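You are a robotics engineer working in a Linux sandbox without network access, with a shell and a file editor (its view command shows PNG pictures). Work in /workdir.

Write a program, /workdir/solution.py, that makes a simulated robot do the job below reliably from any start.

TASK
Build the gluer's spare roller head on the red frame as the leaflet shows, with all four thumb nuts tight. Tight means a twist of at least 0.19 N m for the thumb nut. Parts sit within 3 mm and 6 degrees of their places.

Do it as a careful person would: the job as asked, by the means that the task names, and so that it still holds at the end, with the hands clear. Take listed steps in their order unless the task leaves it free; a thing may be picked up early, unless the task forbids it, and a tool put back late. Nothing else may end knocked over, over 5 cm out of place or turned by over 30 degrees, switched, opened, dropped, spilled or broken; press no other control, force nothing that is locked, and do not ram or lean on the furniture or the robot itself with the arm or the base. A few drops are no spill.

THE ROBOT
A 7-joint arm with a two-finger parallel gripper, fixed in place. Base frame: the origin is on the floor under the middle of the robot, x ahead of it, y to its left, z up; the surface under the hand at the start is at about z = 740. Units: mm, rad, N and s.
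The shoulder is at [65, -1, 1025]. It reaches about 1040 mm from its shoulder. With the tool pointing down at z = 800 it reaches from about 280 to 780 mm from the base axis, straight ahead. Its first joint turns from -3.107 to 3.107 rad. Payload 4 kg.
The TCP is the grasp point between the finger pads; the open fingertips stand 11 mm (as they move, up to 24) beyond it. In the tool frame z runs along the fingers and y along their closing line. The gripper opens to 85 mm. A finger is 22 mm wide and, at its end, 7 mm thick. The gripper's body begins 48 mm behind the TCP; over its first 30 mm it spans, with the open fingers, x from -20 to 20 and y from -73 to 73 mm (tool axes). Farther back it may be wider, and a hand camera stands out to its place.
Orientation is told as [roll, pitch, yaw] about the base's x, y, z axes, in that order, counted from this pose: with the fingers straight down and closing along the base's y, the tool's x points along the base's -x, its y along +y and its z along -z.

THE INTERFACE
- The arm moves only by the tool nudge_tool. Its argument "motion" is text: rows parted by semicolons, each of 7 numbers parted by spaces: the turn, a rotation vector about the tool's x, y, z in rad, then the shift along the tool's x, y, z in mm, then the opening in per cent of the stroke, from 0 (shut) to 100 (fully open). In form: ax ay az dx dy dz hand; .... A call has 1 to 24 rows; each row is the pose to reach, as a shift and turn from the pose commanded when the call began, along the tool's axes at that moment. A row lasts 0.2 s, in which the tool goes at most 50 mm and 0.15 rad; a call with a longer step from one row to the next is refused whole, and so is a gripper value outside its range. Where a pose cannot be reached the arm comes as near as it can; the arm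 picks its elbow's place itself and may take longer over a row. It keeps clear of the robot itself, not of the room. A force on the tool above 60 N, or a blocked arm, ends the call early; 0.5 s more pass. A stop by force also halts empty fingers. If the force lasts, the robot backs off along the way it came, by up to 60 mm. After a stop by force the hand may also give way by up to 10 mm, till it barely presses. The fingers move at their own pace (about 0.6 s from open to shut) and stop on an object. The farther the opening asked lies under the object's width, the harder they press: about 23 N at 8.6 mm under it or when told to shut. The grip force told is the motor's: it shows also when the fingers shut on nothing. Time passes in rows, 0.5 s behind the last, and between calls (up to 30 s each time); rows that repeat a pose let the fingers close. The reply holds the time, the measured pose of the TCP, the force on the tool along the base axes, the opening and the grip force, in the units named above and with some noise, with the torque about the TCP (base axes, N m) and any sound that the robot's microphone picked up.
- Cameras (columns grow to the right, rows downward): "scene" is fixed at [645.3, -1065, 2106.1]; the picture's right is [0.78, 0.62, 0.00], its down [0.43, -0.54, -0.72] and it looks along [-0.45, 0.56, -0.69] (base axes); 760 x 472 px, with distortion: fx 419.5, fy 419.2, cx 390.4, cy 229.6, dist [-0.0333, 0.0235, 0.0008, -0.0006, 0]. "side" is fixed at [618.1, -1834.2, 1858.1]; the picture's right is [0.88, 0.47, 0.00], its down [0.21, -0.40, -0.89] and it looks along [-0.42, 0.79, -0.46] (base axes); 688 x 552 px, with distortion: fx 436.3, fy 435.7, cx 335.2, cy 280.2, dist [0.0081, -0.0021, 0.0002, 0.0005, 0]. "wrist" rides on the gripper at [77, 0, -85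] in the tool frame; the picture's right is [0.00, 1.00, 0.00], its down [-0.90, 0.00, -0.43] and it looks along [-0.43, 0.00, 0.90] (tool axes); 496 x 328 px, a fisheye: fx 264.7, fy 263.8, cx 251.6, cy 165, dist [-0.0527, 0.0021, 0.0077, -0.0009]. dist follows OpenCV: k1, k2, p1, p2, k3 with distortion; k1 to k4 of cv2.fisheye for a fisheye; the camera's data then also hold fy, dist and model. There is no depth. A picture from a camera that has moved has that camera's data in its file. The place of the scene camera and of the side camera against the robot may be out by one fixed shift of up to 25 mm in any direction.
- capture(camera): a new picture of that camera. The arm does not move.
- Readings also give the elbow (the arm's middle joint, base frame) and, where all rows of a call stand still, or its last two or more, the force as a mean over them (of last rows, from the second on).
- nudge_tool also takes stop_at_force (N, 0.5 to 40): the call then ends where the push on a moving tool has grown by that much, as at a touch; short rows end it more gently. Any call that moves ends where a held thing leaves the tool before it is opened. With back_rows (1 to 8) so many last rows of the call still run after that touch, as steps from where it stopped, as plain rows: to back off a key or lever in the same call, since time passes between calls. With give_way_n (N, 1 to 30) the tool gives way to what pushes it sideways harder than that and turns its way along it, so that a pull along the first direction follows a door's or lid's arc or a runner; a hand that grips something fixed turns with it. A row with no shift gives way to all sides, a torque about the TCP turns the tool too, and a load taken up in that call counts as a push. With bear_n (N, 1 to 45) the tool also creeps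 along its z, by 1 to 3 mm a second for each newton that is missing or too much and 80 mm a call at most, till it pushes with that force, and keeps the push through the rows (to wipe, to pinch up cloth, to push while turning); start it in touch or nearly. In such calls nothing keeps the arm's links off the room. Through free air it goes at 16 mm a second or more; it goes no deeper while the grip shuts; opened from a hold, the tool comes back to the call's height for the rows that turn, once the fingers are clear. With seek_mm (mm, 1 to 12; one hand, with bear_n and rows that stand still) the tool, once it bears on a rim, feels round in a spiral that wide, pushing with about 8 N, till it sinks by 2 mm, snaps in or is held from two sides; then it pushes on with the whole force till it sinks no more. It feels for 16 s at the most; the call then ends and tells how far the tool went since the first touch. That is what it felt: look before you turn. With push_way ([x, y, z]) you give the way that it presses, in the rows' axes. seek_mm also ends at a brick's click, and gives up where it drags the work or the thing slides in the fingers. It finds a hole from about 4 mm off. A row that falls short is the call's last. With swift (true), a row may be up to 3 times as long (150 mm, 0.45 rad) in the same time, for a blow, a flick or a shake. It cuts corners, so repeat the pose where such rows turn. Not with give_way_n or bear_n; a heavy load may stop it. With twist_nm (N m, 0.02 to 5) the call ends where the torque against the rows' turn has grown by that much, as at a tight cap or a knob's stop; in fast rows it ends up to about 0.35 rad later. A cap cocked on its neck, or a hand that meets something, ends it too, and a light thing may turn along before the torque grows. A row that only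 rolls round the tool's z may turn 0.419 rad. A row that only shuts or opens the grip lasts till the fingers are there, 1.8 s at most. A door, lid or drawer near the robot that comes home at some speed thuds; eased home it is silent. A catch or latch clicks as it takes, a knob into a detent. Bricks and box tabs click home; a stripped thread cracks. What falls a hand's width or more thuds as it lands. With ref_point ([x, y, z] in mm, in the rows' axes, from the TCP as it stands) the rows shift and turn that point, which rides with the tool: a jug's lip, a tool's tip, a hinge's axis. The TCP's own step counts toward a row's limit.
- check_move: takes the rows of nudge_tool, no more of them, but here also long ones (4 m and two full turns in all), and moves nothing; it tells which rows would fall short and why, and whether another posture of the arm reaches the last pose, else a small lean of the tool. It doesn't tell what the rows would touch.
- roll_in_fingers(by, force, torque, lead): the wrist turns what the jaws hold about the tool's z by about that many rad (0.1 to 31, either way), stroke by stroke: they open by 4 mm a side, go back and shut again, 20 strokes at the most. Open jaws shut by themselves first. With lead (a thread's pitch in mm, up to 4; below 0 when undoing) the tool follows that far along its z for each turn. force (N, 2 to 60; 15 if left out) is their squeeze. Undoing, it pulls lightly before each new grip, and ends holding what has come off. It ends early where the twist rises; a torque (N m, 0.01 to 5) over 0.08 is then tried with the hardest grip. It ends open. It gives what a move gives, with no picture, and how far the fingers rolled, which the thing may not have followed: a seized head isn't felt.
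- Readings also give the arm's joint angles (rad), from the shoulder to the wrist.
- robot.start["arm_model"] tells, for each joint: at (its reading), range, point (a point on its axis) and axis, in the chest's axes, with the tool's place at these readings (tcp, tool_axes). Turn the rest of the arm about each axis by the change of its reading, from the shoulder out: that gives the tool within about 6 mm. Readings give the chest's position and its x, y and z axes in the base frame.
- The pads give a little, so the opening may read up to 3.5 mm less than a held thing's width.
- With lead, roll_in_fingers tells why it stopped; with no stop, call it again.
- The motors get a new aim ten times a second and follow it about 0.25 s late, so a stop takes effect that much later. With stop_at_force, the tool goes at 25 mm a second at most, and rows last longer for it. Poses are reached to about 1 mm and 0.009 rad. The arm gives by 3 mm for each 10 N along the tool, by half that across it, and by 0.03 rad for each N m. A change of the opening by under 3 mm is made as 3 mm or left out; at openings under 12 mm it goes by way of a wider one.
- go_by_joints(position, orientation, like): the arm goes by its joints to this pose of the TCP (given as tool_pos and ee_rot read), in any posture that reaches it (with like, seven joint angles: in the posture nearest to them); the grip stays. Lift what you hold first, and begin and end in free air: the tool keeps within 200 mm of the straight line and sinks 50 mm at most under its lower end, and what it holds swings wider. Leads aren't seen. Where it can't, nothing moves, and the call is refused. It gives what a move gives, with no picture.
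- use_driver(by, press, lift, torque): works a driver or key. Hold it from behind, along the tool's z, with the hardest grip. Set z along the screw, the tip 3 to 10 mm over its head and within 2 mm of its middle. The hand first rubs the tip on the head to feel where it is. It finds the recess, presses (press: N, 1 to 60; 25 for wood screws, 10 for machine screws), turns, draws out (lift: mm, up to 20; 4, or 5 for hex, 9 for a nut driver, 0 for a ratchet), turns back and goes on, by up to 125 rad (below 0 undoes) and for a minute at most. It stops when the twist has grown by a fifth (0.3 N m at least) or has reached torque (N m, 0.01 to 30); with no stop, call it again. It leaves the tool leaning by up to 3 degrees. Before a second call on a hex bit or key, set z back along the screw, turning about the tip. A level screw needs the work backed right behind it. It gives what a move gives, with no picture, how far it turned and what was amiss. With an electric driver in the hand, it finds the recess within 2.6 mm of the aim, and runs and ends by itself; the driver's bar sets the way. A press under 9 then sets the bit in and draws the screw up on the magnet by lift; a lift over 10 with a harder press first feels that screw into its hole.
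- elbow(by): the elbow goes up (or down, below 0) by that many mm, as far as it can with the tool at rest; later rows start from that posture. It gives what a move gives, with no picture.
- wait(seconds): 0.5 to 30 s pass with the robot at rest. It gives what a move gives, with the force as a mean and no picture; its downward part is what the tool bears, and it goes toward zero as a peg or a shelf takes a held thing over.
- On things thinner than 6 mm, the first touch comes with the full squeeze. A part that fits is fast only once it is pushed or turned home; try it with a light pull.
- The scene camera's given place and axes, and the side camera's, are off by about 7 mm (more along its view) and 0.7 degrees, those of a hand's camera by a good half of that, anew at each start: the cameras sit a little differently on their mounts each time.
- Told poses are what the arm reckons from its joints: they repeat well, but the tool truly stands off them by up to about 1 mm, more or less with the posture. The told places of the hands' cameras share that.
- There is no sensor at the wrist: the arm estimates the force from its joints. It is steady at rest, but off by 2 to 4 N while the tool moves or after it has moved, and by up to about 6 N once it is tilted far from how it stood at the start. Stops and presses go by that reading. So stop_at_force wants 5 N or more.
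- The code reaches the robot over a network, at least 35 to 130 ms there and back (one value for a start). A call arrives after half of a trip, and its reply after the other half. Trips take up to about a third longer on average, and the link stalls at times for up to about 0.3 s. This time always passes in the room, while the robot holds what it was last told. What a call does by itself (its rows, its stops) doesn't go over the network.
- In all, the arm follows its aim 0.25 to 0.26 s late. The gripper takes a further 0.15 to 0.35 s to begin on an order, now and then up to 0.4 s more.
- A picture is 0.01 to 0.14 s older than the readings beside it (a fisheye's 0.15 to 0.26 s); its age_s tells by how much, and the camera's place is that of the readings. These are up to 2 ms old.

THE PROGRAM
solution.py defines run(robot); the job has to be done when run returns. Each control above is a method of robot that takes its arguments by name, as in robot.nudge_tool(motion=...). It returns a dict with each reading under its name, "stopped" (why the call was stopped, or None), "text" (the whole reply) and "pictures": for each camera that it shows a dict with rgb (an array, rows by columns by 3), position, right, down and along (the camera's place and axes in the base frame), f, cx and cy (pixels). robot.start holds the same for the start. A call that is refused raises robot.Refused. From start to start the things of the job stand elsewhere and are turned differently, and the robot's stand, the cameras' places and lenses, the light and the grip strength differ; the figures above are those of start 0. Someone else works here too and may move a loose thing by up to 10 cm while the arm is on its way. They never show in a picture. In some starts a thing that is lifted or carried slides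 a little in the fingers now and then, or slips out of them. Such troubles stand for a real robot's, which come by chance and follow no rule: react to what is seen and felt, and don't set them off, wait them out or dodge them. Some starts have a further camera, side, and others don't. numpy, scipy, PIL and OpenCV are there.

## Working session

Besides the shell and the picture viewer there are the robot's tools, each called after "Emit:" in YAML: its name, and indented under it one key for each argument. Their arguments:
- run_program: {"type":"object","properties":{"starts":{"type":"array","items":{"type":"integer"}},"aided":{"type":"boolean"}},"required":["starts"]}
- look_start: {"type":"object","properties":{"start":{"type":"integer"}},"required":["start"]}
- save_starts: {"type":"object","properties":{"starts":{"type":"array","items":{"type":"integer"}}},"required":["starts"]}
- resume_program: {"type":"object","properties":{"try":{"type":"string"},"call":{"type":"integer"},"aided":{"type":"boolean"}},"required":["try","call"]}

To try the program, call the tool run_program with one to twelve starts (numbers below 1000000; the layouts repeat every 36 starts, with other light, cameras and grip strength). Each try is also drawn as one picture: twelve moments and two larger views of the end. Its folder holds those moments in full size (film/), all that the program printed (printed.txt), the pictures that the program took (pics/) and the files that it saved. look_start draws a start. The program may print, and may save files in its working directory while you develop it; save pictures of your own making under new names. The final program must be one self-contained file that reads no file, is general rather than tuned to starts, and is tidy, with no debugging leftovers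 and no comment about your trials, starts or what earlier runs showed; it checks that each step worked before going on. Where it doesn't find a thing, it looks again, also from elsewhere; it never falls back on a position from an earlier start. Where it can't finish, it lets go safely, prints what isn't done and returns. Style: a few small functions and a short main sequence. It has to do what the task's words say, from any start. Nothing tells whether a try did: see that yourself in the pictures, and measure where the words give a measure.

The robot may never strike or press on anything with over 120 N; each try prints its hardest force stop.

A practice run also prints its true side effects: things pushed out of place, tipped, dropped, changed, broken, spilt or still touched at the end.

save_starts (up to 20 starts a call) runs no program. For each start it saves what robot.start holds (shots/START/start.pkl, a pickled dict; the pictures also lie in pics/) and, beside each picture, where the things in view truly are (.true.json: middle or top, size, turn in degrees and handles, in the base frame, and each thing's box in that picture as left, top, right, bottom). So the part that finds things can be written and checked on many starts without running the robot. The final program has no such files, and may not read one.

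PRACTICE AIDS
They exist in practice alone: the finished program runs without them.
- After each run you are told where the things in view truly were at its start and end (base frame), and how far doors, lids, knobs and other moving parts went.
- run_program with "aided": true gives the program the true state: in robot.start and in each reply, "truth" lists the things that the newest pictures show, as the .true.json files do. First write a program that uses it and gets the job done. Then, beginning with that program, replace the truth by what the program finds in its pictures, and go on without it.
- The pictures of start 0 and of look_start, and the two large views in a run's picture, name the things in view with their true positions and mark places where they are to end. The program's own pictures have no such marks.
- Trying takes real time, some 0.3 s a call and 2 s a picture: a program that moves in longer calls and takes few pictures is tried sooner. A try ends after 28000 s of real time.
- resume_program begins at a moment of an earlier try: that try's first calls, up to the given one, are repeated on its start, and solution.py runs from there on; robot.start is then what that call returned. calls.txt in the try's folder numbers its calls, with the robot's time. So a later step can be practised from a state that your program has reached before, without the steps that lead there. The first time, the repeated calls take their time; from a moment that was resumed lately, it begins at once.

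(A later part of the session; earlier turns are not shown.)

```bash
cd /workdir && ls && wc -l src/*.py && cat dev/x8.py && cat dev/rs.py && cat dev/build.sh
```

```text
__pycache__
dev
pics
runs
shots
solution.py
src
start0
  301 src/1_model.py
  306 src/2_vision.py
  196 src/3_bench.py
  188 src/4_arm.py
  120 src/5_look.py
  174 src/6_plan.py
  421 src/7_work.py
 1706 total
# drops the trough at chosen offsets and rubs it in
def run(robot):
    try:
        arm=Arm(robot); bench=survey(arm); DEBUG('state',bench); seat=TROUGH.seats[0]
        part=[p for p in bench.parts if p.kind is TROUGH][0]
        _lower=Grip.lower
        for off in [(0,0,0),(2.5,0,0),(0,2.5,0),(-3,-3,0),(2,-2,0.03),(-1,5,-0.05),(7,0,0)]:
            say('OFFSET',off)
            def lower(self,goal):
                c=pose(goal[:3,3]); g=pose(bench.frame[:3,:3]@(off[0],off[1],0))@c@pose(turn=Z*off[2])@inv(c)@goal
                arm.glide(pose(Z*(arm.aim-goal)[2,3])@g); return _lower(self,g)
            Grip.lower=lower
            if part.seat:
                part.seat=None; s,e,f=plan(bench,part,seat); print(off,deliver(arm,bench,part,s,e,seat))
                if is_seated(bench,part,seat): part.seat=seat; part.pose=bench.frame@pose(seat)
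            if not part.seat:
                Grip.lower=_lower; build_in(arm,bench,TROUGH,seat); part=[p for p in bench.parts if p.kind is TROUGH][0]
    finally: save()

import base64 as _b64, zlib as _zl
def survey(arm):
    st, m, arm.mount, arm.gains, home = _pk.loads(_zl.decompress(_b64.b64decode("eJztnQmYFMXdh3cAXVFENMaQhChiVMQPRcUooPaAKOgqqEQUFeVaWLlZFpFDRWQ5FAVl8MRbkYgneEcZPCKeKCriiQRhCSqH8Yom6jc7e8zRV1V1Vf+ra37vkye4u9NdVe9L9+70zDZTGs0/t2lRmtaz9xo5bsToCYdcMHBUeekhI8YNr7iwf3l5/wmJ2U0uKC8dOGrk2IrycQMrEvMSs3dIPzIxu3jkoJqHzEuUFFUmjo8NSMxInJFoXRIraVTSaHqirOHsHQZVTBhdWr1Rg8FHJ2bNrPl6w9mxYxI9evQ4+dcU6f8rKapIDJh1/JSyE3/pcHiPquT7ewyevv7rKqv7f3d58bBblx93/r2nDmkXnxhfeHr688l92/ycftzhcy5Y+vLKN5d9u7TdsJtfGx9fsn3UhpvnL1324Imvz+519tvL1n3yS2rv26zHO513XqzljHiRJ9utRGoafROtZ+9RfuGAAaWDWg4ZPq60Zfmo4cNLyxNlDcp2qF5nWXHuKndLzfvYFS26DNtUlfx88bNjv+1dlfzxpk9vOfzD66w92+9346SyMfHfj/7dHdvPrrLe+/HQ79purEoO/Ozg63bsmrD+03r93l3nTI1/cvjatcvanZB8q+3aMxovvsX6ZOBDG2M/b7M6nbx+SpuOM5nm3WNGYvauA8vKR41gmvKn2w497K07qpJ9m8+cP/v2quS0UV9+tFvHWVbfq1p/t/LtyvjqnS7qNuKOKmtL544zV6e+/vUBLbrsecOVVrPZA2asuXNw/MDKe3d44u3jktd2Gjx8++nXWZ0WPvOnR37ZZr23d4cfvziWfcq7pB1XlI8aN6TMc8J7r+9w5pQbq6x/73jhI/MXVVkVZ7xzygutK5Infjbpk+eGzIr3Xbmg+M5FVclNd5y2/obU4/5kDfzNd9NKrNPWH//GoI5l8c43XXLi0sWjrccvXjts7SNDrI7X9PpkY+rvxsKNdz3TaTDb342049SRcOHo0aXlLQeOGjHAc8qXrvjfnueNeCR54ZS9Vkz5aJs1tMWyJpP3XWId2P+wI5pNnxGf8MTYFv97d1ty2aDPnxj71qPJma83ub/BHUut2T/Envxi94viHf598H5bX3/MKtvUaexBLz+S3Pj+z6u7vLvN2nWHj87d1IN9yjsPLk39ZR49vH9Fqed8f9n3hqNeW7PJuvmjxWP223ODtfa+nT5f9fUb1pJ3Zq1u8GRFvON5A//V46yNyaGNrnrp5GurrN/PWbjw4NdXWiWtG64bs/f0+BG/77Lq24rLk2ddf9BrD+yzOvlx99W7Lmi/1Zp17PczJ87lmO+A8gsHDSltOaC/99/h+f3WbDmuvCr5UdWEPkUrq6xnYkNnndajMjnkjS8XvTpxSvzNOypWzV9Zldw8raxrcepxtxyw/7wJ+06yyt/dc/j7rfrH//DwlmZP/LE0uWnWiL69ls60FnbaNKVf6q/ElpObbz7rSeb5lh3rNcmeh125a0mfKmvF0Xf1vuHzquRRU9rPHNr1puTwRye8ceTX58Sve+/5xCGfVVmtrlly4AfnVVl3X/9Ih8XjFyQPWNVm4NetLo83WjNn65UN7rY+OXFL99YH9rWea9ljce+ftlmVb3/209GPsUvdo6L/8OEtB5T2L79w5JCWA4aPGjjMU25izPive+/+XrKqvMExHw/Ymlw0ZOXP5790rjXy4we+7/iXfvGLlt7Y/eUBW61Ffxj/4oWpx00t+fuTvdeOSR5z0c1j9xkxNb5u5Jo5n/15rNXuyg9aHXDPoVbH1sN22pySW/rC3KanDGWXe4rXJDccetn0Dq9ss15p36TB7995zhq07I4tCy/vZd08vP2mMQdMjc8Yuv+O/d55Ltmqya8T/px63JrxH77RZ3K5ddBzO27d/e7T42eNbHP/nytPSJ590r6nzdlSnvzsX1UHVk/ymgcf+OHz4exyfzO2bFR5BYfdo774xwFfvlxlPTD7pGsenlBlnRp/sPfES6ckn26+4OG9fro8vuPx75/VbGJVcv/uY3+cmnrc9BvvafNyh8uTt256snTf/xsSX7Wmsuny/x2QbDvxz8WLP5hhVZ763zfGpCZ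+++Q5E4ePYrd7rtckb5v5z9Xzmq2x4s+e9/K5H25Jnn3EW0d2++lia68f3p/23Pnl8XELXtq924dbrAGPDhi59+5rrPcnzWm39nfjrZW7Hj12l+8vib92S9mgP111aXLYuAd+99g3I6wvTnr9gSdTk/y866S2iZHsdpsMKy2tPuH6ax2xR8nzb937r+Qzbfd6emTZBmvOrJ3avrJ/qTXiwXZ79/vyivgxI8quLS3bkOx09fsPTko97q6HJg34x62XJ9f0fD+5JLlX/Itn97r90YXDk2cf2eqBF7ZPSfZed/qIxakZf7rg6l4bytm1DvWa5MKdVs/+9Ocvkk981avZoD3XJucdesjclfe8nWxw/N5zmq8YFP/22dsmH/zLOqt3tz2eaPHQ5uQHfZofua5sVbLX1Psm3vR/k+Nv/e6fI0YseSw5udHftm6pXJO8Z/yG3yy/d4tVMalH1/05vpM1rigbN2JAy5HjKjydfh/f+sdNDd9Ldhu63+qH+21N7hp/bd5nZ9+RnNWn8S7NT54W/7Djd82e6b/VWt5gn3N+bPpesmTyX275+JR51vC9Dv32gA494uce+cOUudcuSB5+yaBDTo7dlOxR1WGv81MnsDEHjps9hOOv6gSvSc5ZOqPplT9ss+7ufdMfPtt6trVyaofEEfH7rKO+POvqoyaUxQc9/OHea+O9ks88dudOz6eCdmx/6NBZF1yW7L7fB2e/cs7U+Ml/uP3r2Z3vS/74SYsN3fe5zOqw/6ZNPVL7W9b3k+atRkia5MLvO7ec0fXd5DM7v3jVrhO2JlfOer73vJf+Zv3u0NdvvfnmKfGPYttGvzJ1q1X64fXHrSx5Nzm/xWn3dDjlzOSGTX2f3OW0snhsXbvnuqyca234aP3CHucvsj6756NbFny3zVpcfM0hM0dLmuRvF706ZrevNlvDHp15xd+S65MdBl8xeugZN1jN4pOfPPj9ofHRlz5y/pLl6615zdq899WWzdauKx/+eNXZva1mHZ+a0bZyUvyy9n/frduT85I3rHg0dvoeqR8ob3ix2drUz7Lftere/91hHAf9kPLS0pEtB4wbPNjnR9lT36o46ZNl65O7flt1/hNbNyfX3zdx0V7nVVonbW+88oVbpsbvGb/6cWvbZmttwy9bHJd63LL5f2r7m1lXWPfOfWPF9XP7xx+8fP+7T5x7TvLIS3456PjnZ1s/vz278pDU35E/f9/uhXfZT1Nl13tNsurH5vtd9MZ6a9ffH370CRs3W8u+LH1vYuU4a+Rul+29rXR4fNrGQX2e2rA52bvF8YPuSD1uVq+P+0x7tjJ51zVl5zz49qXxA29YPLrv5hnJz/+z6L+TrH7W1Uvf2jI8NcltS3bc0ID922np9ERr+zQbVKYn2Sz92HXly2v+rFhevZHt0aeuq/5fallNZjcYd1j2s7rJTs/quhRNa+g9OQAAAAAAAAAAAAAAAAAAAAAAAAAAAAAAAAAAAAAAAAAAAAAAAAAAAAAAAAAAAAAAAAAAAAAAAAAAAAAAAAAAAAAAAAAAAAAAAAAAAAAAAAAAAAAAAAAAAAAAAAAAAAAAAAAAAAAAAAAAAAAAAAAAAIABNKaeAFBJ48YIbDCNGyOwwTRujMAG07gxAhtM48YIbDCNGyOwwTRujMAG0zgf6gkBmdjyIrBJOORFYHNwzIvApuCSF4HNwDUvApuAR14Ejj6eeRE46vjkReBo45sXgaMMQ14Eji5MeRE4qjDmReBowpwXgaMIR14Ejh5ceRE4anDmReBowZ0XgaOEQF4Ejg5CeRE4KgjmReBoIJwXgaNAgLwIrD+B8iKw7gTMi8B6EzgvAmuMhLoIrC9y8iKwpsjKi8BaIi8vAmuIzLwIrB1y8yKwZsjOi8BaIT8vAmuEirwIrA1q8iKwJqjKi8BaoC4vAmuAyrwITI7avAhMjOq8CEyK+rwITEgYeRGYjHDyIjARYeVFYBLCy4vABISZF4FDJ9y8CBwyYedF4FAJPy8ChwhFXgQODZq8CBwSVHkROBTo8iJwCFDmRWDl0OZFYMVQ50VgpVDHrYbagcFQp62B2oKxUIetg9qDoVBnzUBtwlCos2agNmEo1FkzUJswFOqsGahNGAp11gzUJgyFOmsd1B6MhTpsDdQWDIY6bTXUDoyGOi7yKgZ5DQd5DQd5DQd5DQd5DQd5DQd5DQd5DQd5DQd5DQd5DQd5DQd5DQd5DQd5DQd5DQd5DQd5DQd5DQd5DQd5DQd5DQd5DQd5DQd5DQd5DQd5DQd5DQd5DQd5DQd9DQd5DQd5DQd5DQd5DQd5DQd5DQd5DQd5DQd5DQd5DQd5DQd5DQd5DQd5DQd5DQd5DQd5DQd5DQd5DQd5DQd5DQd5DQd5DQd5DQd5DQd5DQd5DQd5DQd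5FaCTSuSVjl4ykVcyuunUbT4RR7/jRa/ZRBwdv9/pNJeIg59XjQbPN40G14uMBtd7jcaWF4FNwiEvApuDY14ENgWXvAhsBq55EdgEPPIicPTxzIvAUccnLwJHGt+6CBxlWPIicGRhy4vAEYU1LwJHEva8CBxBePIicOTgy4vAEYM3LwJHCv68CBwhRPIicGQQy4vAEUE0LwJHAvG8CBwBguRFYO0JllenwMXFxdRT0I+gefUJXLxz051ROI/geXUJXLzz7nvunipMPQ+tkJFXj8DVef/YfM/dETgLOXl1CJzOu/fef0TgLGTlpQ9ck3f//WsCo3AaeXmp+9bmPeigdGB8E04jMS9x4Lq87dpVB26OQ7gaqXlJA9fnPeKIVOBW6UO44PtKzksYOJO3Y8cj2rVNH8IF/1OW9LxkgbPyHntsx6PSh3DB/xitIC9R4Oy8Xbt2Prb6EN6/0J8nKclLEjgnb7eSbl1Th3C7gwo8sKK8BIFz8/Y8o2e3rp07HlHggZXlDT1wft4+Z/Qs6XpsgQdWmDfkwLa85/Xp3bNbgQdWmjfUwPa8A/v1OaPAAyvOG2Jgh7yDB55X4IGV5w0tsFPeEQUeOIS6YQV2zDu6sAOHkzeUwM55Ly7owGHlDSGwS95JhRw4vLzKA7vlnVrAgcPMqziwa97Kwg0cbl6lgd3zzi7YwGHnVRjYI++cQg0cfl5lgb3yXl+ggSnyKgrsmffmwgxMk1dJYO+8dxZkYKq8CgL75L2nEAPT5ZUe2C/v4gIMTJlXcmDfvA8VXmDavFID++d9vOACU+eVGJgh71OFFpg6bjWSlsKSd3mBBaZOW4OUpTDlfbGwAlOHrUPCUtjyvobAJAReCGPeNxGYhoDLYM37HgITEWgRzHnXIDAVAZbAnnctApMhvACOvP9EYDoEp8+TdzNzYJN+wZ86bA2Ck+fK+xVrYLN+wZ86bTWCU+fL+41v4M4m9tUgsODEOfN+7xV4wLl/PeWE444y7/xcRB9YcNq8eX92DVwxYvAFZ592UpdO7c28e0Nh5C1yCjz/mhmXXTxm6MDzzjz1ROvow9qYefeVCOYtKm7KmbfYFvi+O2667qppk8eNHNKvz+knH3/MkYccsI9h33xriWDenXdvzpd3l+zArzz/zNLF99x6/ZyZUyaUDxvU98we3eIdDm+zX4vfGvbNt5YI5t3zj6248jbNBH7/rULrG7F3Qdd+823Lk7dpXeCNhdg3Ur/FUP+z1VE8edOBfyrUvhH6LaSsH5078+Rt2rRxrHD7Rua3CHOeGZXw5EXfqOXt1rM3R97C7htuYNFJ2q5r9GPPW+B9wwwsOkWHy1ZDmfMWet/wAotO0PGq5DjWvAXfN6zAotNzueh8GWNe9A0nsOjkXF9TmMWWF321vkmhx0tG85jyom+RxjcZ9XxF8DaWvOhbTRTz3nznIoa86JsminnvWbzEPy/61hDFvA89/qxvXvStJYp5n1q+wi8v+tYRxbwvvrbKJy/61hPFvG++97F3Xp6+xYb/M5RRzLtm7UbPvE2bNPr5+23/+ueH77z+0nNPPOz2/ro0O5t+IEcx7z83b/fK27TpTkU//vvLDZ+uXrli+dNL7r97gdP7Y2seaf4/MxrFvF9985NX3qa7NPrfd1s3rftw1WsvPvv4Qwtvv/HaK6/Ie39789/WYHxfPf6RZ+73sTfyyltc9PN/vv7i80/ee/Pl5FOP3n/XLYmrp182fvSFmd9PabVPizQF0FeHf6Sd/9cUir3zfv/N9q+qPvvg7Vdf+PtjD9572w1zZ02dOHZ46fln9exe/ftlbdscsF81BdFXXmDRCQjkdT18dyluVPMG6I3Vb3F/4x/Lnnzkb3fePG925aUXjSrrf06v6n+d8Kj2hx3SJkWB9JUVWHR4uXmLfv6p5v3tH9f+isrSB+6tfop0+cTqp0jV/zph5+M6HX3k4YcX0BNho/JWn5vTv5+yqv5XzNJPkS5JP0U6o2dJ9xO6WMd0wIWOUOrKzJt7bn7ztRWZXxGdd82MKROqnyL16d2r5yknnXh8YV3IChxYeGCpefPPzc9mfgN4VuXUSeNGDB7Yr+85Z6WO4QK7UBk0sPCwkvPmn5uXZH7B+7KaezT0q7kLR+djC6xvoMDCg8rL63JuXpS5QcO4mltw9K65ycpRR7Q7qKD6BggsPKTMvC7n5tsy998YWnOHlZKae+i0NfEuHJ5EPK/LuXle5v459efm9C10Wpl4Fw5PoprX+9w8K3N7pKxzc/U16ALLKxZYfDT+m2u45fU+N1+WuftVzrl596YFllcksPhYAjfXEDw3j8vcvS733FxoefkDi48kcnMN0XPz0MzNCQv23FxLqHm5b64hem7ul7n3ZMGem2sJNS/3zTVEz829M7cWLdh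zcy2h5uW+uYboubkkc2vggj031xJqXt6bawifmztnbu1dsOfmWkLNy3lzDfFz81GZO7cXdl62vuK7D3RzjQDn5rbG3ZhflHDzct1cI8i5ufCuSLoRbl6em2tkH7zc5+ZC/8kqQ7h5OW6ukXPwcp+bC/0nqwzh5mW/uUbuD1bc52bkrUNJXo/XFBhvrpH3gxXOzcIoyevxmgLbzTXyf7DCuVkY+Xkd+mb96Mxycw37k16cm4WRntd+fu6X/tl5FuPNNRyf9OLcLIz0vA6Xroamf3ielz58fW6u4fKkF+dmYWTntV96rj+Ab0sfvys8fj3f9YIkzs3CyM6b/9KR/QBetWbtxi3f/teW1+uCJM7NwsjOm/vSr/MBvP6Lr//z6467spybaw9enJuFkZ03+60bzgfwB59Vbf3ufw13Zjo31x68ODcLIztv5q1XzgfwytWffP7Fv3/M/hVuhheLcG4WRnbeuqfBzgfwS6+/8+G6Tduyb8HA9GIRzs3CyM5b8zTY+QB+evkrb73/6YYvq2+hknPw+r5YhHOzMLLzuh/ADz/x3D/eePejf/6r/gBmf7EI52ZhJOd1PYDvfWDpM8+/+nb6FmY/xXZqyvdiEc7N2uByAN/1t0eeXPaP9DWO7T/8skMTzheLcG7WBqcDeO4Nty988LG/v1B3jaNBY94Xi3Bu1gWHA3j61Ylb7r7/0aeSL9df4+B+sQjnZl2wHcCTr7jy2htvvy/7GofAi0U4N2tC/gE8ZsKUGdfMX5BzjUPkxSKcmzUh9wAeMnLcJdOuuu6mO7KvcQi9WIRzsx7kHMB9Bw0rn3j5zDnX35p9jUPsxSLk1YOsA7jXOf3LRl10ad41DrxYFGkyB3D3nmedXzp87MS8axx4sSja1B3Ax51wyl/PHXDh6PG51zjW48WiaFN7ALfv1OWk086+YPCIipxrHB/gxaKokz6A2xx2tHXiqWfmX+NYuRovFkWd6gN4nwMOOfKY408+3XaN4x28WBR5ipv+tsV+bQ7vEO/W48ycaxxPL1/xFl4sijxu1zhST5Fe8rsgiXOz/rhc40g/RfK9IIlzs/64XOOoforkf0ES52btcbrGMfeG2+5NPUViuCCJc7P22K9xVD9Fuiv1FInlgiTOzbpjv8aRfoq08CG2C5I4N+tO3jWOMRdfVv0U6e77GS9IIq/m5F7jSD1Fmpx+inQfLkgaQvY1juqnSBOmpF8GxgVJM7Bdo6y92QouSJpBzR0bst9IWXO/BlyQNAPbLxPW3OwMFyRNIe+NlLVnaFyQNIacFxnqztC4IGkM2Qdw3Rl6Ki5ImkPmAK47Q188CRckzaH+AK47Q6eOYFyQNIjaA7juDF19U0pckDSIuttS1pyh03cdxQVJk6i/yJE6Q9fcVhYXJE0i84/Vda69rywuSBpF/Rm67sbBODebRe0Zuu6+sjg3G0bNGbruvrK9cG42jeozdN19Zbvj3GwexU3r7it73Ak4N5tHcd19Zdt36oJzs4nUfA+ufq8dzs1GUv9eHZybzaT2vXY4NxtK7ZuhcW42lNoTNM7NppI+QePcbCzpvjg3m0r6/Ixzs7GkX2XAudlYUqfn5jg3G0vxzk2b7o5zs7kUF6cS4+A1mWIcvAAAAAAAAAAAAAAAAAAAAAAAAAAAAAAAAAAAAAAAAAAAAAAAAAAAAAAAAAAAAAAAAAAAAAAAAAAAAACAtszvUvsfiYrEgLIGZTuUFFUmyopnJM5ItC6Jnbqu+n/TE2VNZjcYcFhi1syazzcsW9qjR4+Tf02R/r+SotTGs7oUTWtIuhYAAAAAAAAAAAAAAAAAAAAAAAAAAAAAAAAAAAAAAAAAAAAAAAAAAAAAAAAAAAAAAAAAAAAAAAAAAAAAABhBLBajngJQRyyGwAYTiyGwwcRiCGwwsRgCG0wshsAGE4shsMHE8qGeEJCJLS8Cm4RDXgQ2B8e8CGwKLnkR2Axc8yKwCXjkReDo45kXgaOOT14Ejja+eRE4yjDkReDowpQXgaMKY14EjibMeRE4inDkReDowZUXgaMGZ14EjhbceRE4SgjkReDoIJQXgaOCYF4EjgbCeRE4CgTIi8D6EygvAutOwLwIrDeB8yKwzkjIi8D6IiUvAuuKpLwIrCfS8iKwjkjMi8D6ITUvAuuG5LwIrBfS8yKwTijIi8D6oCQvAuuCYxgENgWXLAhsBq5RENgEnJLEcIo2BZe8CGwGrnkR2AQ88iJw9HEq4f4hAkcMpxD2MAgcUZwq+H8KgSOCUwTHMAgcRRhLunwagTXH0b9bGASOGi72EdgM3OUjsAF4qHcNg8CRwUu8yr4IHAq8eWM4RUcJgbw4RUcHobw4gqOCp3C/MAisO8J5cYqOAgHy4gjWH7dijl90CYPA2uIkOjc0QxgJfRF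YCR61HL6KwBHDsxXPrfgRWEec7AqGQWD9cJIrHAaBdUNaXgTWEUezQcIEjZs1DRAYZ6/C5dgehcBh4aLVRTdjGATWBTepbrYROFK4OmX8vFsYGX0RODDuSt1Ms4aR0ReBA+LlM0jfmKy7soQtxCw8bbp8hTmMjLwIHAQHl24naNdtPMIEj5szMuDEwaR7SZdtPMMEC5s3MuDEwWNGp62O8zY+YQJUtQ0N+HCwmP2n8xMk3jBiQe37Abw4OMz9DzlvtZGwkxgC8+NgUHITqTuj1hU1PELU/JAlJwsC0+CVoeY5kpwqMQSmwMGdkiZSd0YtLTo4mJOTwC2MrP0AFpQF8Agjaz/AF1X2PcPI2g/ww02+49dkgcBh4abe6UsSQeBwcPCV5U1OAJfPS7ogBjxw0p6lLbB9j7N84P1nvfgBnHFwHsuxFiiAz9+SgAMU5b54Cew4OMvu4vQI3gReOwk0QO2uQzYWKRyUZWdxeohIAyUHcN2ew7MVORyc5VRxeohIA/tbA/Ij8b98Ea6pSOKgLF8dp3SvBr4PEd81cMJBWSDlPhEEH8GwZ+CEg7J8dU5SBRswZUJdeXDnddvQQb9gXvY3ygM/uPPy9M15z7T7RgzTQl8xGPIK92UYzj0T8spAIC9zX4bhvCohb3BE8rL2zezAfVeelZA3KAx53cX66M++pOG1BfvskJcTB2c2d65q/fIy/kzMMz3U5UI0LyO+wyGvUpys5dmTF5c/r9fg0l0YiKO2XH0y83L+bOU5umwVJuIsLsefo1mZfUWmiL5MuJnLMmj/kteW8vN6vhcAeOKurl6hm1VZfX0m6D6SVBFm4lXGt5lQXte/Lq4zZH4pAuTj3cb2mTytIn15MyFvAPzqOH7Ivr2Ms7NrX5keDMUvT27gug049sAwpO8McfSK4ps3W27WNsw7YRjRd4YCT5dBGoa8WYGzt2Ldjf+IvjPEyVkUprz2b7o2ve4b+o/oO0OcnEVhzGv7odkm2GNLvxF9Z4i8ojDnjeX+xpZdsdtG/iP6zhDfe0XhyFsT2Lah3478R/SdIb73isKVN3PBOWdD7x35j+g7Q1zXEIUzb9YRnOdZvK7w914E9oU7r+s3QsYC3I08d47A3vDG9U7JEIC7kO+A6uREH65QWUa5HuszoN8Mfaep0E/E4aqao5T9kb4D+syQYZrqBEUbjqA2payPYxjQc4pM01ToKMIwx3RUyvgwlvE8psg4TcWmIglbIHelfN6F87BNBuTD5M3TKY924TqskwG5MHrzVMquXLwN+2xAFqzavJWyChcvwzUdUAeHNk+jbLrFs3BOB9TgrIdLpu82PqMxZeGdDUjjKofTJ+OFYeEsAtMBni+kChj1sy2ehXsyCFyNpxgBoz6yhbNwT8VtR4WFjxcBpV6yhbqIfa9w2lPh4StFwKirae/tXGcgNA2nPRUeDEoEjDp/2j+E4xyC5S3swExCBIyyfzZ3WPssmF4Q9N9xYcKoQ0CpaIf8ecS43x7ivN+ChNmGgFLRELkfxiQcvrFCLcyuQsSoaAf7p0T2ZN9vwcFlQkCpYAgZu3HYbcHBJ0JEqlgJrw9FCVGrLvB6EJEqUiL4LhynUmjwaxCxGjhLwB1kdlRgiFgQ0RqwSqDNc/ZUWIhJEPEaKEqAjfN3VVCIOhARG6CJ8KYO+yokxA2ImBVOIrih884KiCACRNSKtuAfy3+fBUCw9Yu4FSzBPxTLXk0n6PpF5AqG4B+KZa9mE3z9InrFIvCPxLxrU5GxfBG/Qg34B2Lft5nIWbyIYKEG/AOx79tEZK1dxLBABP5hmHdtJPKWLqI490OmqfAP4zJ2QSBz6SKSc4dlmQr/KC5DFwJyVy5iOXdchrnwD+IycgEge+EimnNH9p8L/xjO4xYA8hcuIjp3bN/Z8A/hPKz5qFi3iOnc4f3mwz+C86jGo2bZIqpzx/eZD/8AjmMaj6pli8h2/m+F339lLFRv1K1axDZHBv7dM+7YKFQuWkQ3ewX+vTPu2CTULlpEOPOE+HfOumdzUL1mEeOOE1Lz87PMpeqI+kWLOHeYj6IfoKUuVT9CWLWQdNtsnCclsG+FK9WPUJYtZD1vLs5zEtizwnXqR0gLF/KeMxO3SQnsWd0ytcNhrWoWLiQ+ax5ucxIpaluysdjXGrP/k59KhmJTXz8L9ykJRc1ds7E4+tQscM6mcnabN4axONhUuXhR+94TEtmrqhXqhW2lmf9Us34h/349RHbqtT9jsK3T2aq6IeXkkL0/U7AtNPdDNQaCxXCcjez9GYJtnfmfUKMgWA35P19JXZxG2JZpX7kaB8FyyD5+pS5NI2yrdFq7GguBesj++UrqyvTBtkjnxavRIDmI3L0ZgW2RbstXI0JuEbl7MwHbGt3Xr8aE1CJSd2YCtjV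6GVDjQmIS8V0Z2te2Rm8FSmQEiZI7F0m7MQfbEv0cqLARqIo0JC5IG2wr9Lcg34fsUIJIW48+2BbIokG2D8mZRJG1HI2wLZBNhFQjUhsFQcpqtMK2PlYTEp3I6xOQ4EvRDdv6OFxIkyIvUECCL0UzaheVWV79KllkSNKiIJQYQW1qR/2iqv/MfutaEVfg4JPQg2Dr0I/8NeUuksGHDDNqUokQYBFaYltR7iqZjAR2oyqWAMJr0BPbkvJWyaQkqBwFmUQJoFJHbGvKXyablGB2pEcKQCCb2mFfVN7PV4zuAwWW3igAQYXqhcOqYjnHNLsXcUEy8wRGilZdcFxWLOug5hEjakhOl9y5CO9VmlodcFmXqBkxR4IhPGcivmNJZrXAZV3iWkUkiY7mNQ/xfUsyqwXOKwskll9TgOFcZ5Gzd74h5Nklx3lhfCJsn+T1xOOeZ2KZ/XMNIkWsHuQvjO9vuvNeuAOzD8g7MbFR5KjVgfx1CVq0f4FHFd+gXBMTGkeKWS3IX5eoQoevssviGFRkbvwjBdaqC/nLElbo9HVWWxyDCs2Ne6ygVrUhf1kBHDo9gM0Xz6BCU+MdLaBUfchflt+ivSQ4biJJOCc8i+bfPjrkr4phza4SXDbyV+avmxe+ZfNvHxXcWnit2dGC12Z+0vxk88O5boEdRAO3Ep5Ldvikjytva36u+WFaude4gcXqgVsH7zXbP+ur28ubz8YCsC3d+5xjAm4VfBad91km4e7iGDbnhHHtHoNL8kuMWwMfb2LK3dSJ7M1vLLbVuw8vyS8xbgV8zIlKd5YntjfvkYJoENqFlrj595YXQLuDPeG9eY0TTITQLjTEzb4y7IED/G3xGCWwCyP6urlXiC2wkjGC65BkmBQ380rJC6xkhOBCJBkmxdm7w5dk68+SqGT/EpxI0EuNs3XHL8oOoHbvErQE3YkGODp3/bqAZ6EvBUaOmOB7oSbfSr4cCZ69vhh09x7DgiL/vEED+OxDVV8SlxqSb8UmR5Jn9wcEHMB72EIn34pNjizRHo8IOoTHqIVOvhWbHImm3R8SeBD3QQubfCs2OxJNez0o8DBugxY2+VZscoJqZv2rIjdwyBa1xVYjX45MzT6PDTaUx7iFS74VmxyZmn0fHWww13ELl3wrNjkyNTM8PthwLuMWLvlW7HJkambZItB4LuMWLPlW7HIkambcJtCITuMWLvlW7HZkaI7x7Urms7HCxqbFpifYlf/afTgO5rWZ+IhZwwK7l3w/NR+ICq/dh/NgnhuKjZczLHAQkyso6yOhEDUbuo3muSXXo+2jArc3+GYbitk+sIv0E83wwoLjtnwPzx8VuL6BO/vPPF2OJj1Nx7xG887Eu0HOpICLv/qD1tGYk0nvRj7DeW4rQqgKdcZDUJ5nl438dpSnm78U9xYx5K3HS5GHMIcvsOkWKMW9CfLWw2zWfTu2XTE8yGVT/k2Qtw4/TW7OnGSy+BZJJbINSOPvyUWak00G3yKpRLYBabj01m7htGmR91ua65ULpRLaCBSxmct5+usu3fdEzzqebTuhjUAR84t0WRcneSRn/yfPeLljI68w7L74Hef8C0fcfzcymwo9nQLV8Ajjlpy9NfJSwOeMW3PWptzD1W+KvMLwShN8fG1erq0zO0FeUfilcT6+7r+ET+/cs6zbCHCL492m7uE4OdOgWndmIMHhkDcIAr75hNcPJDqe0FYUKnWEXzef8uDDCW0WukdNEfDNJ71+INHRhLajkakfIsIzAnk8i76zRmiWJC41RMg4k/iaL9YMEmQgoVmS+dQMYev1Er2+6voGPL5BBGcGguX1Dpw1SJCRhLYlMKklotJzVbp9IdCb6DK7R15RRKXny/Q3HWDnyCuMqHWbTj/X4ntG3iAIercLFfyi7cH2N2iKzAbUwW3PTanAl5wemzMpoQlSmdQUbn9uSt2+JlIm87HYXEAGboNuUgW3dA4TQ15ZCHVx8iq4WZF7GLH9gVwEujibFdsq93lyoImFZSxi8HdxUSs5iNy9FTDcXdzkim0laVphmIoo3F3cBItsI2lSYbmKJNxd3BSLbCNlSuG5iiTcXdwkC2wiY0bhmYoovF3cNHNvIGU+IYqKKpxhXEVL6iJpN6AeLqMeqqV04RwTMMAX0l22lC5cIwIm+GM665bQhWs8wIhITifhgbPwDQdYEQtqNx6wCt9ggB3RpPnOA1XhGwrwIB41V3qAKpwjAS6CdM32LlqFcxjAS6CuWebFqnAOAvgJWLbevUgVziGACIHb1trnz8I5ABAjeFzbO3ayP5IzblgyTERS36LcD/26IG9oSAicewRn9ipnyJA8GIvswHV7lTRgKA6MRlLf/MByhgvFgOFICOxwipYzVFgOjCaswGJ7BYGR1Df/FwKDDxOyB2O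REDj3hyynPIL7BBKQ1Ne2n4AjENkwkMB5Y86/exZwADIfxhE0bszzCA60SyCDYG0zOZwCBdsjkEKwtJkanp8Q2yWQQaAOWTmyPhL9hf+8PQIpBAuRqVH/gYQdoq9EZPWo/S8Zu0NgmcjKERP4FUPPHQI5SOwhYVe5OwQSkNZDwo5ydwikIKeHhL3k7A9IQ2oaKVAbMQzqnHaojRgGdU471EYMgzqnDWohpkHd0wa1ENOg7mmDWohpUPfMh9qHcVAHzYNah3lQF82DWod5UBfNg1qHeVAXzYXahoFQJ82BWoaJUDfNgVqGiVA3zYXahoFQJ82BWoaJUDfNhtqFkVBHzYbahZFQR82CWoWZUFfNglqFmVBXzUBtwlCos2agNmEo6Gk46Gs4CGw4ZH3ROByI+tZEBuohyYu+4UHRN4a+4UEQGH3DBH0NB30NB3kNB3UNB3UNB3ENB3UNB3UNB3UNB3UNB3ENB3UNB3ENB3UNB3ENB3VNB3ENB3ENB3ENB3ENB3ENB3ENB3FNB3ENB21NB20NB20NB23NBm0NB2lNB2kBAAAAAAAAAAAAAAAAAAAAAAAAAAAAAAAAAAAAAAAAAAAAAAAAAAAAAAAAAAAAAAAAAACoZn7L2v9IVCQGlDUo26GkqDJRVjwjcUaidUns1HXV/5ueKFsyq0vRtIaUEwUAAAAAAAAAAAAAAAAAAAAAAAAAAAAAAAAAAAAAAAAAAAAAAAAAAAAAAAAAAAAAAAAAAAAAAAAAAAAAgBnEYjHqKQB1xGIIbDCxGAIbTCyGwAYTiyGwwcRiCGwwsRgCG0wsH+oJAZnY8iKwSTjkRWBzcMyLwKbgkheBzcA1LwKbgEdeBI4+nnkROOr45EXgaOObF4GjDENeBI4uTHkROKow5kXgaMKcF4GjCEdeBI4eXHkROGpw5kXgaMGdF4GjhEBeBI4OQnkROCoI5kXgaCCcF4GjQIC8CKw/gfIisO4EzIvAehM4LwLrjIS8CKwvUvIisK5IyovAeiItLwLriMS8CKwfUvMisG5IzovAeiE9LwLrhIK8CKwPSvIisC4oyovAeqAsLwLrgMK8CEyP0rwITI3ivAhMi/K8CExJCHkRmI5Q8iIwFSHlRWAaQsuLwBSEmBeBwyfUvAgcNiHnReBwCT0vAocJQV4EDg+SvAgcFkR5ETgcyPIicBgQ5kVg9ZDmRWDVEOdFYLVQ140hsEqo26ahlmAu1GVrodZgKtRd66EWYSbUVbOgVmEi1E1zoJZhHtRF86DWYRrUPW1QCzEL6poOUCsxCeqWjlBLMQfqki5QazEF6o6uUIsxA+qKHlCrMQHqhp5Qy4k+1AV9oNYTdaj7+UItKNpQ12OAWlGUoW7HBLWk6EJdjhFqTVGFuhsz1KKiCXU1DqhVRRHqZlxQy4oe1MU4odYVNah7cUMtLFpQ1xKAWlmUoG4lBLW06EBdShBqbVGBupMw1OKiAXWlAFCriwLUjQJBLU9/qAsFhFqf7lD3CQq1P82hzhMYaoF6Q10nONQGtYY6jgSoFeoMdRsZUDvUGOo0UqCWqC/UZeRAbVFbqMNIglqjrlB3kQW1R02hziINapF6Ql1FHtQmtYQ6ikSoVeoIdROJUKvUEeomMqF2qSHUSaRCLVM/qIvIhdqmdlAHkQy1Tt2g7iEbap+aQZ1DOtRC9YK6hnSoheoFdQ35UBvVCuoYCqBWqhPULVRA7VQjqFMogVqqPlCXUAO1VW2gDqEGaqvaQB1CEdRadYG6gyqovWoCdQZlUIvVA+oK6qA2qwXUEdRBbVYLqCMohFqtDlA3UAm1Ww2gTqAUarn0UBdQC7VdcqgDqIXaLjnUARRDrZcaav+qofZLDLV+5VALpoXavnKoBdNCbV891IZJoZYfAtSKKaF2HwbUjgmhVh8G1I4JoVYfCtSS6aA2Hw7UlsmgFh8S1JqpoPYeEtSaqaD2HhbUnomg1h4a1KJpoLYeHtSmSaCWHh7Upkmglh4i1KopoHYeJtSuCaBWHirUssOH2nioUMsOH2rj4UJtO3SohYcMte6wofYdMtS6w4bad9hQ+w4Zat2hQy08XKhthw+18VChlh0+1MZDhVo2AdTKw4TaNQXUzkOEWjUF1M5DhFo1CdTSw4PaNA3U1kODWjQN1NZDg1o0EdTaw4LaMxXU3kOCWjMV1N5DglozGdTiw4HaMh3U5kOBWjId1OZDgVoyIdTqw4DaMSXU7kOAWjEl1O5DgFoxKdTy1UNtmBZq+8qhFkwLtX3lUAsmhlq/aqj9EkOtXzXUfqmh9q8Yar3kUAdQC7VdcqgDqIXaLj3UBZRCLZce6gJKoZarAdQJVELtVgeoGyiEWq0OUDdQCLVaLaCOoA5qs1pAHUEd1Gb1gLqCMqjFagJ1BlVQe9UE6gy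qoPaqC9QdFEGtVReoOyiCWqs2UIdQA7VVbaAOoQZqq/pAXUIJ1FI1gjqFCqidagR1ChVQO9UJ6hYKoFaqE9QtFECtVCuoY8iH2qhWUMeQD7VRvaCuIR1qoXpBXUM61EI1gzqHbKh9agZ1DtlQ+9QN6h6SodapG9Q9JEOtUzuog8iF2qZ2UAeRC7VN/aAuIhVqmaoQXxp1EalIdaoPQVZH2kMykrXqQpAF0sWQj3yzWhBoiVQtFKBArQ4EWiRNCSUokUtPsGVShFCDGrvkBFtp6BWUoUwwLQHXGnIEdagzTErA5YZZQClKJdMRcL0hBlCLWstkBF1xaP4Vo1gzFUHXHJJ95SgXTUPgVYciXz3qTZMQeN0hqA+DMFwTEHzlys2HQiiywyf42hV7D4mQdIdN8NUrtR4aoQkPFwnrVyg9PMIzHioSDChTHiZhOg8RGQ4UGQ+VUKWHhwwLSnyHTMjaw0KGBwW2Qyd08eEgxYR02eETvvlQkOJCsmoKKNyHgBwbUk2TQCJfPXJ8SPRMBJF+1cgxIs0yGWQB1CLJiSTJdNAVUIokK1IUU0LZQCGSvEgQTAttBWXIMiNhP6QQZ1CFLDdS9kMIdQdFyLIjaT9kUHdQBLVWXaDuoAhqrbpA3UER1Fp1gbqDIqi16gJ1B0VQa9UF6g6KoNaqC9QdFEGtVReoOyiCWqsuUHdQBLVWbaAOoQZqq9pAHUIN1Fa1gTqEGqitagN1CDVQW9UG6hBqoLaqDdQh1EBtVRuoQ6iB2qo2UIdQBLVWXaDuoAhqrbpA3UER1Fp1gbqDIqi16gJ1B0VQa9UF6g6KoNaqC9QdFEGtVReoOyiCWqsuUHdQBLVWXaDuoAhqrbpA3UER1Fp1gbqDIqi16gJ1B0VQa9UF6g6KoNaqC9QdFEGtVReoOyiCWqsuUHdQBLVWXaDuoAhqrbpA3UER1Fq1gTqEGqitagR1ChVQO9UK6hjyoTaqGdQ5ZEPtUzuog8iF2qaGUCeRCbVLLaGOIg9qk5pCnUUW1B61hTqMHKgtagx1GhlQO9Qa6jjBoTaoOdR5gkLtT3uoAwWD2l4EoE4UBGp3kYA6kjjU5iICdSZRqL1FBupQYlBbixDUqYSglhYlqFsJQK0sWlDX4oZaWNSg7sUJta7oQV2MC2pZUYS6GQfUqqIJdTVmqEVFFepujFBrii7U5ZiglhRlqNsxQK0o2lDX84VaUNSh7ucDtZ7oQ13QE2o5JkDd0AtqN0ZAHdEdajOGQJ3RFWoxpkDd0Q1qL8ZAHdIFai3mQF3SBWot5kBd0hlqKwZBndIZaisGQZ3SGWorBkGd0hlqKwZBndIZaisGQZ3SGWorBkGd0hlqKwZBndIZaisGQZ3SEWopJkHd0hFqKSZB3dIJaidGQR3TCWonRkEd0wFqJWZBXdMBaiVmQV3TDrURw6DOaYfaiGFQ57RBLcQ0qHvaoBZiGtQ986H2YRzUQfOh9mEc1EHzoNZhHtRF86DWYR7URXOhtmEg1ElzobZhINRJc6CWYSLUTbOhdmEk1FGzoXZhJNRRs6BWYSbUVbOgVmEm1FUzUJswFOqsGahNGAp11nqoRZgKddc6qD0YC3XYWqg1mAt12RqoLRgMddo01BJMhrot6ioGeQ0HdQ0HdQ0HdQ0HdQ0HdQ0HdQ0HcQ0HdQ0HdQ0HdQ0HdQ0HcQ0HdQ0HcQ0HdQ0HcQ0HdU0HcQ0HcQ0HcQ0HcQ0HcQ0HcQ0HcU0HcQ0HbQ0HbQ0HbQ0HbQ0HbQ0HaU0HaQEAAAAAAAAAAAAAAAAAAAAAAAAAAAAAAAAAAAAAAAAAAAAAAAAAAAAAAAAAAAAAAAAAAKhm/sbae3UmKhID+iZalzUo26GkqDJRVjwjcUaidUmspFFJw+mJst1mHd+v+mH9e5wUT/3RctWyy+Pp7cpmpP+8/eDR1X8ub7fqouzPT1mw6JL046f/dWrO519dmH58UfL+mfWfr56Cz/hTisrS+5tStH1g9v7iRS0r0x//8uuJy3M+/9VVNY8fXZr7+CmVNX/OHZ8zfmlFwmkKjWqmMOXZ4cPe/eXXbdZflhz0+Icvf73skvEXdn/pzNOt/9s6bHm3M3eJ/+Xvm249ot03xz196MBTqx93b58VR1/wwV+TC9tc3P7FFj9YB29o0P6BM09P/mlQE2vsB3+1Xu35Y8ufU497cMqC5586Zu+4d6ztlrOihpXp2TW/dezKDpsWfGO92K5J6n/fWH17N0lsP/Gbmq0aVyQO+X+LdShU")))
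    K = {k.name: k for k in LEAFLET}; B = Bench(m[0] + EXTENT // 2); B.frame = st[0]
    B.parts = [Part(K[n], T, seat) for n, T, seat in st[1]]
    B.ground, B.bare, B.area, B.boards = m[1] + 740., m[2], m[3], m[4]; B.home = home
    return B
# drops the trough at chosen offsets and rubs it in
def run(robot):
    try:
        arm=Arm(robot); bench=survey(arm); DEBUG('state',bench); seat=TROUGH.seats[0]
        part=[p for p in bench.parts if p.kind is TROUGH][0]
        _lower=Grip.lower
        for off in [(0,0,0),(2.5,0,0),(0,2.5,0),(-3,-3,0),(2,-2,0.03),(-1,5,-0.05),(7,0,0)]:
            say('OFFSET',off)
            def lower(self,goal):
                c=pose(goal[:3,3]); g=pose(bench.frame[:3,:3]@(off[0],off[1],0))@c@pose(turn=Z*off[2])@inv(c)@goal
                arm.glide(pose(Z*(arm.aim-goal)[2,3])@g); return _lower(self,g)
            Grip.lower=lower
            if part.seat:
                part.seat=None; s,e,f=plan(bench,part,seat); print(off,deliver(arm,bench,part,s,e,seat))
                if is_seated(bench,part,seat): part.seat=seat; part.pose=bench.frame@pose(seat)
            if not part.seat:
                Grip.lower=_lower; build_in(arm,bench,TROUGH,seat); part=[p for p in bench.parts if p.kind is TROUGH][0]
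    finally: save()
#!/bin/bash
cd /workdir; cat src/[1-9]*.py dev/harness.py dev/$1.py > solution.py; python -m py_compile solution.py
```

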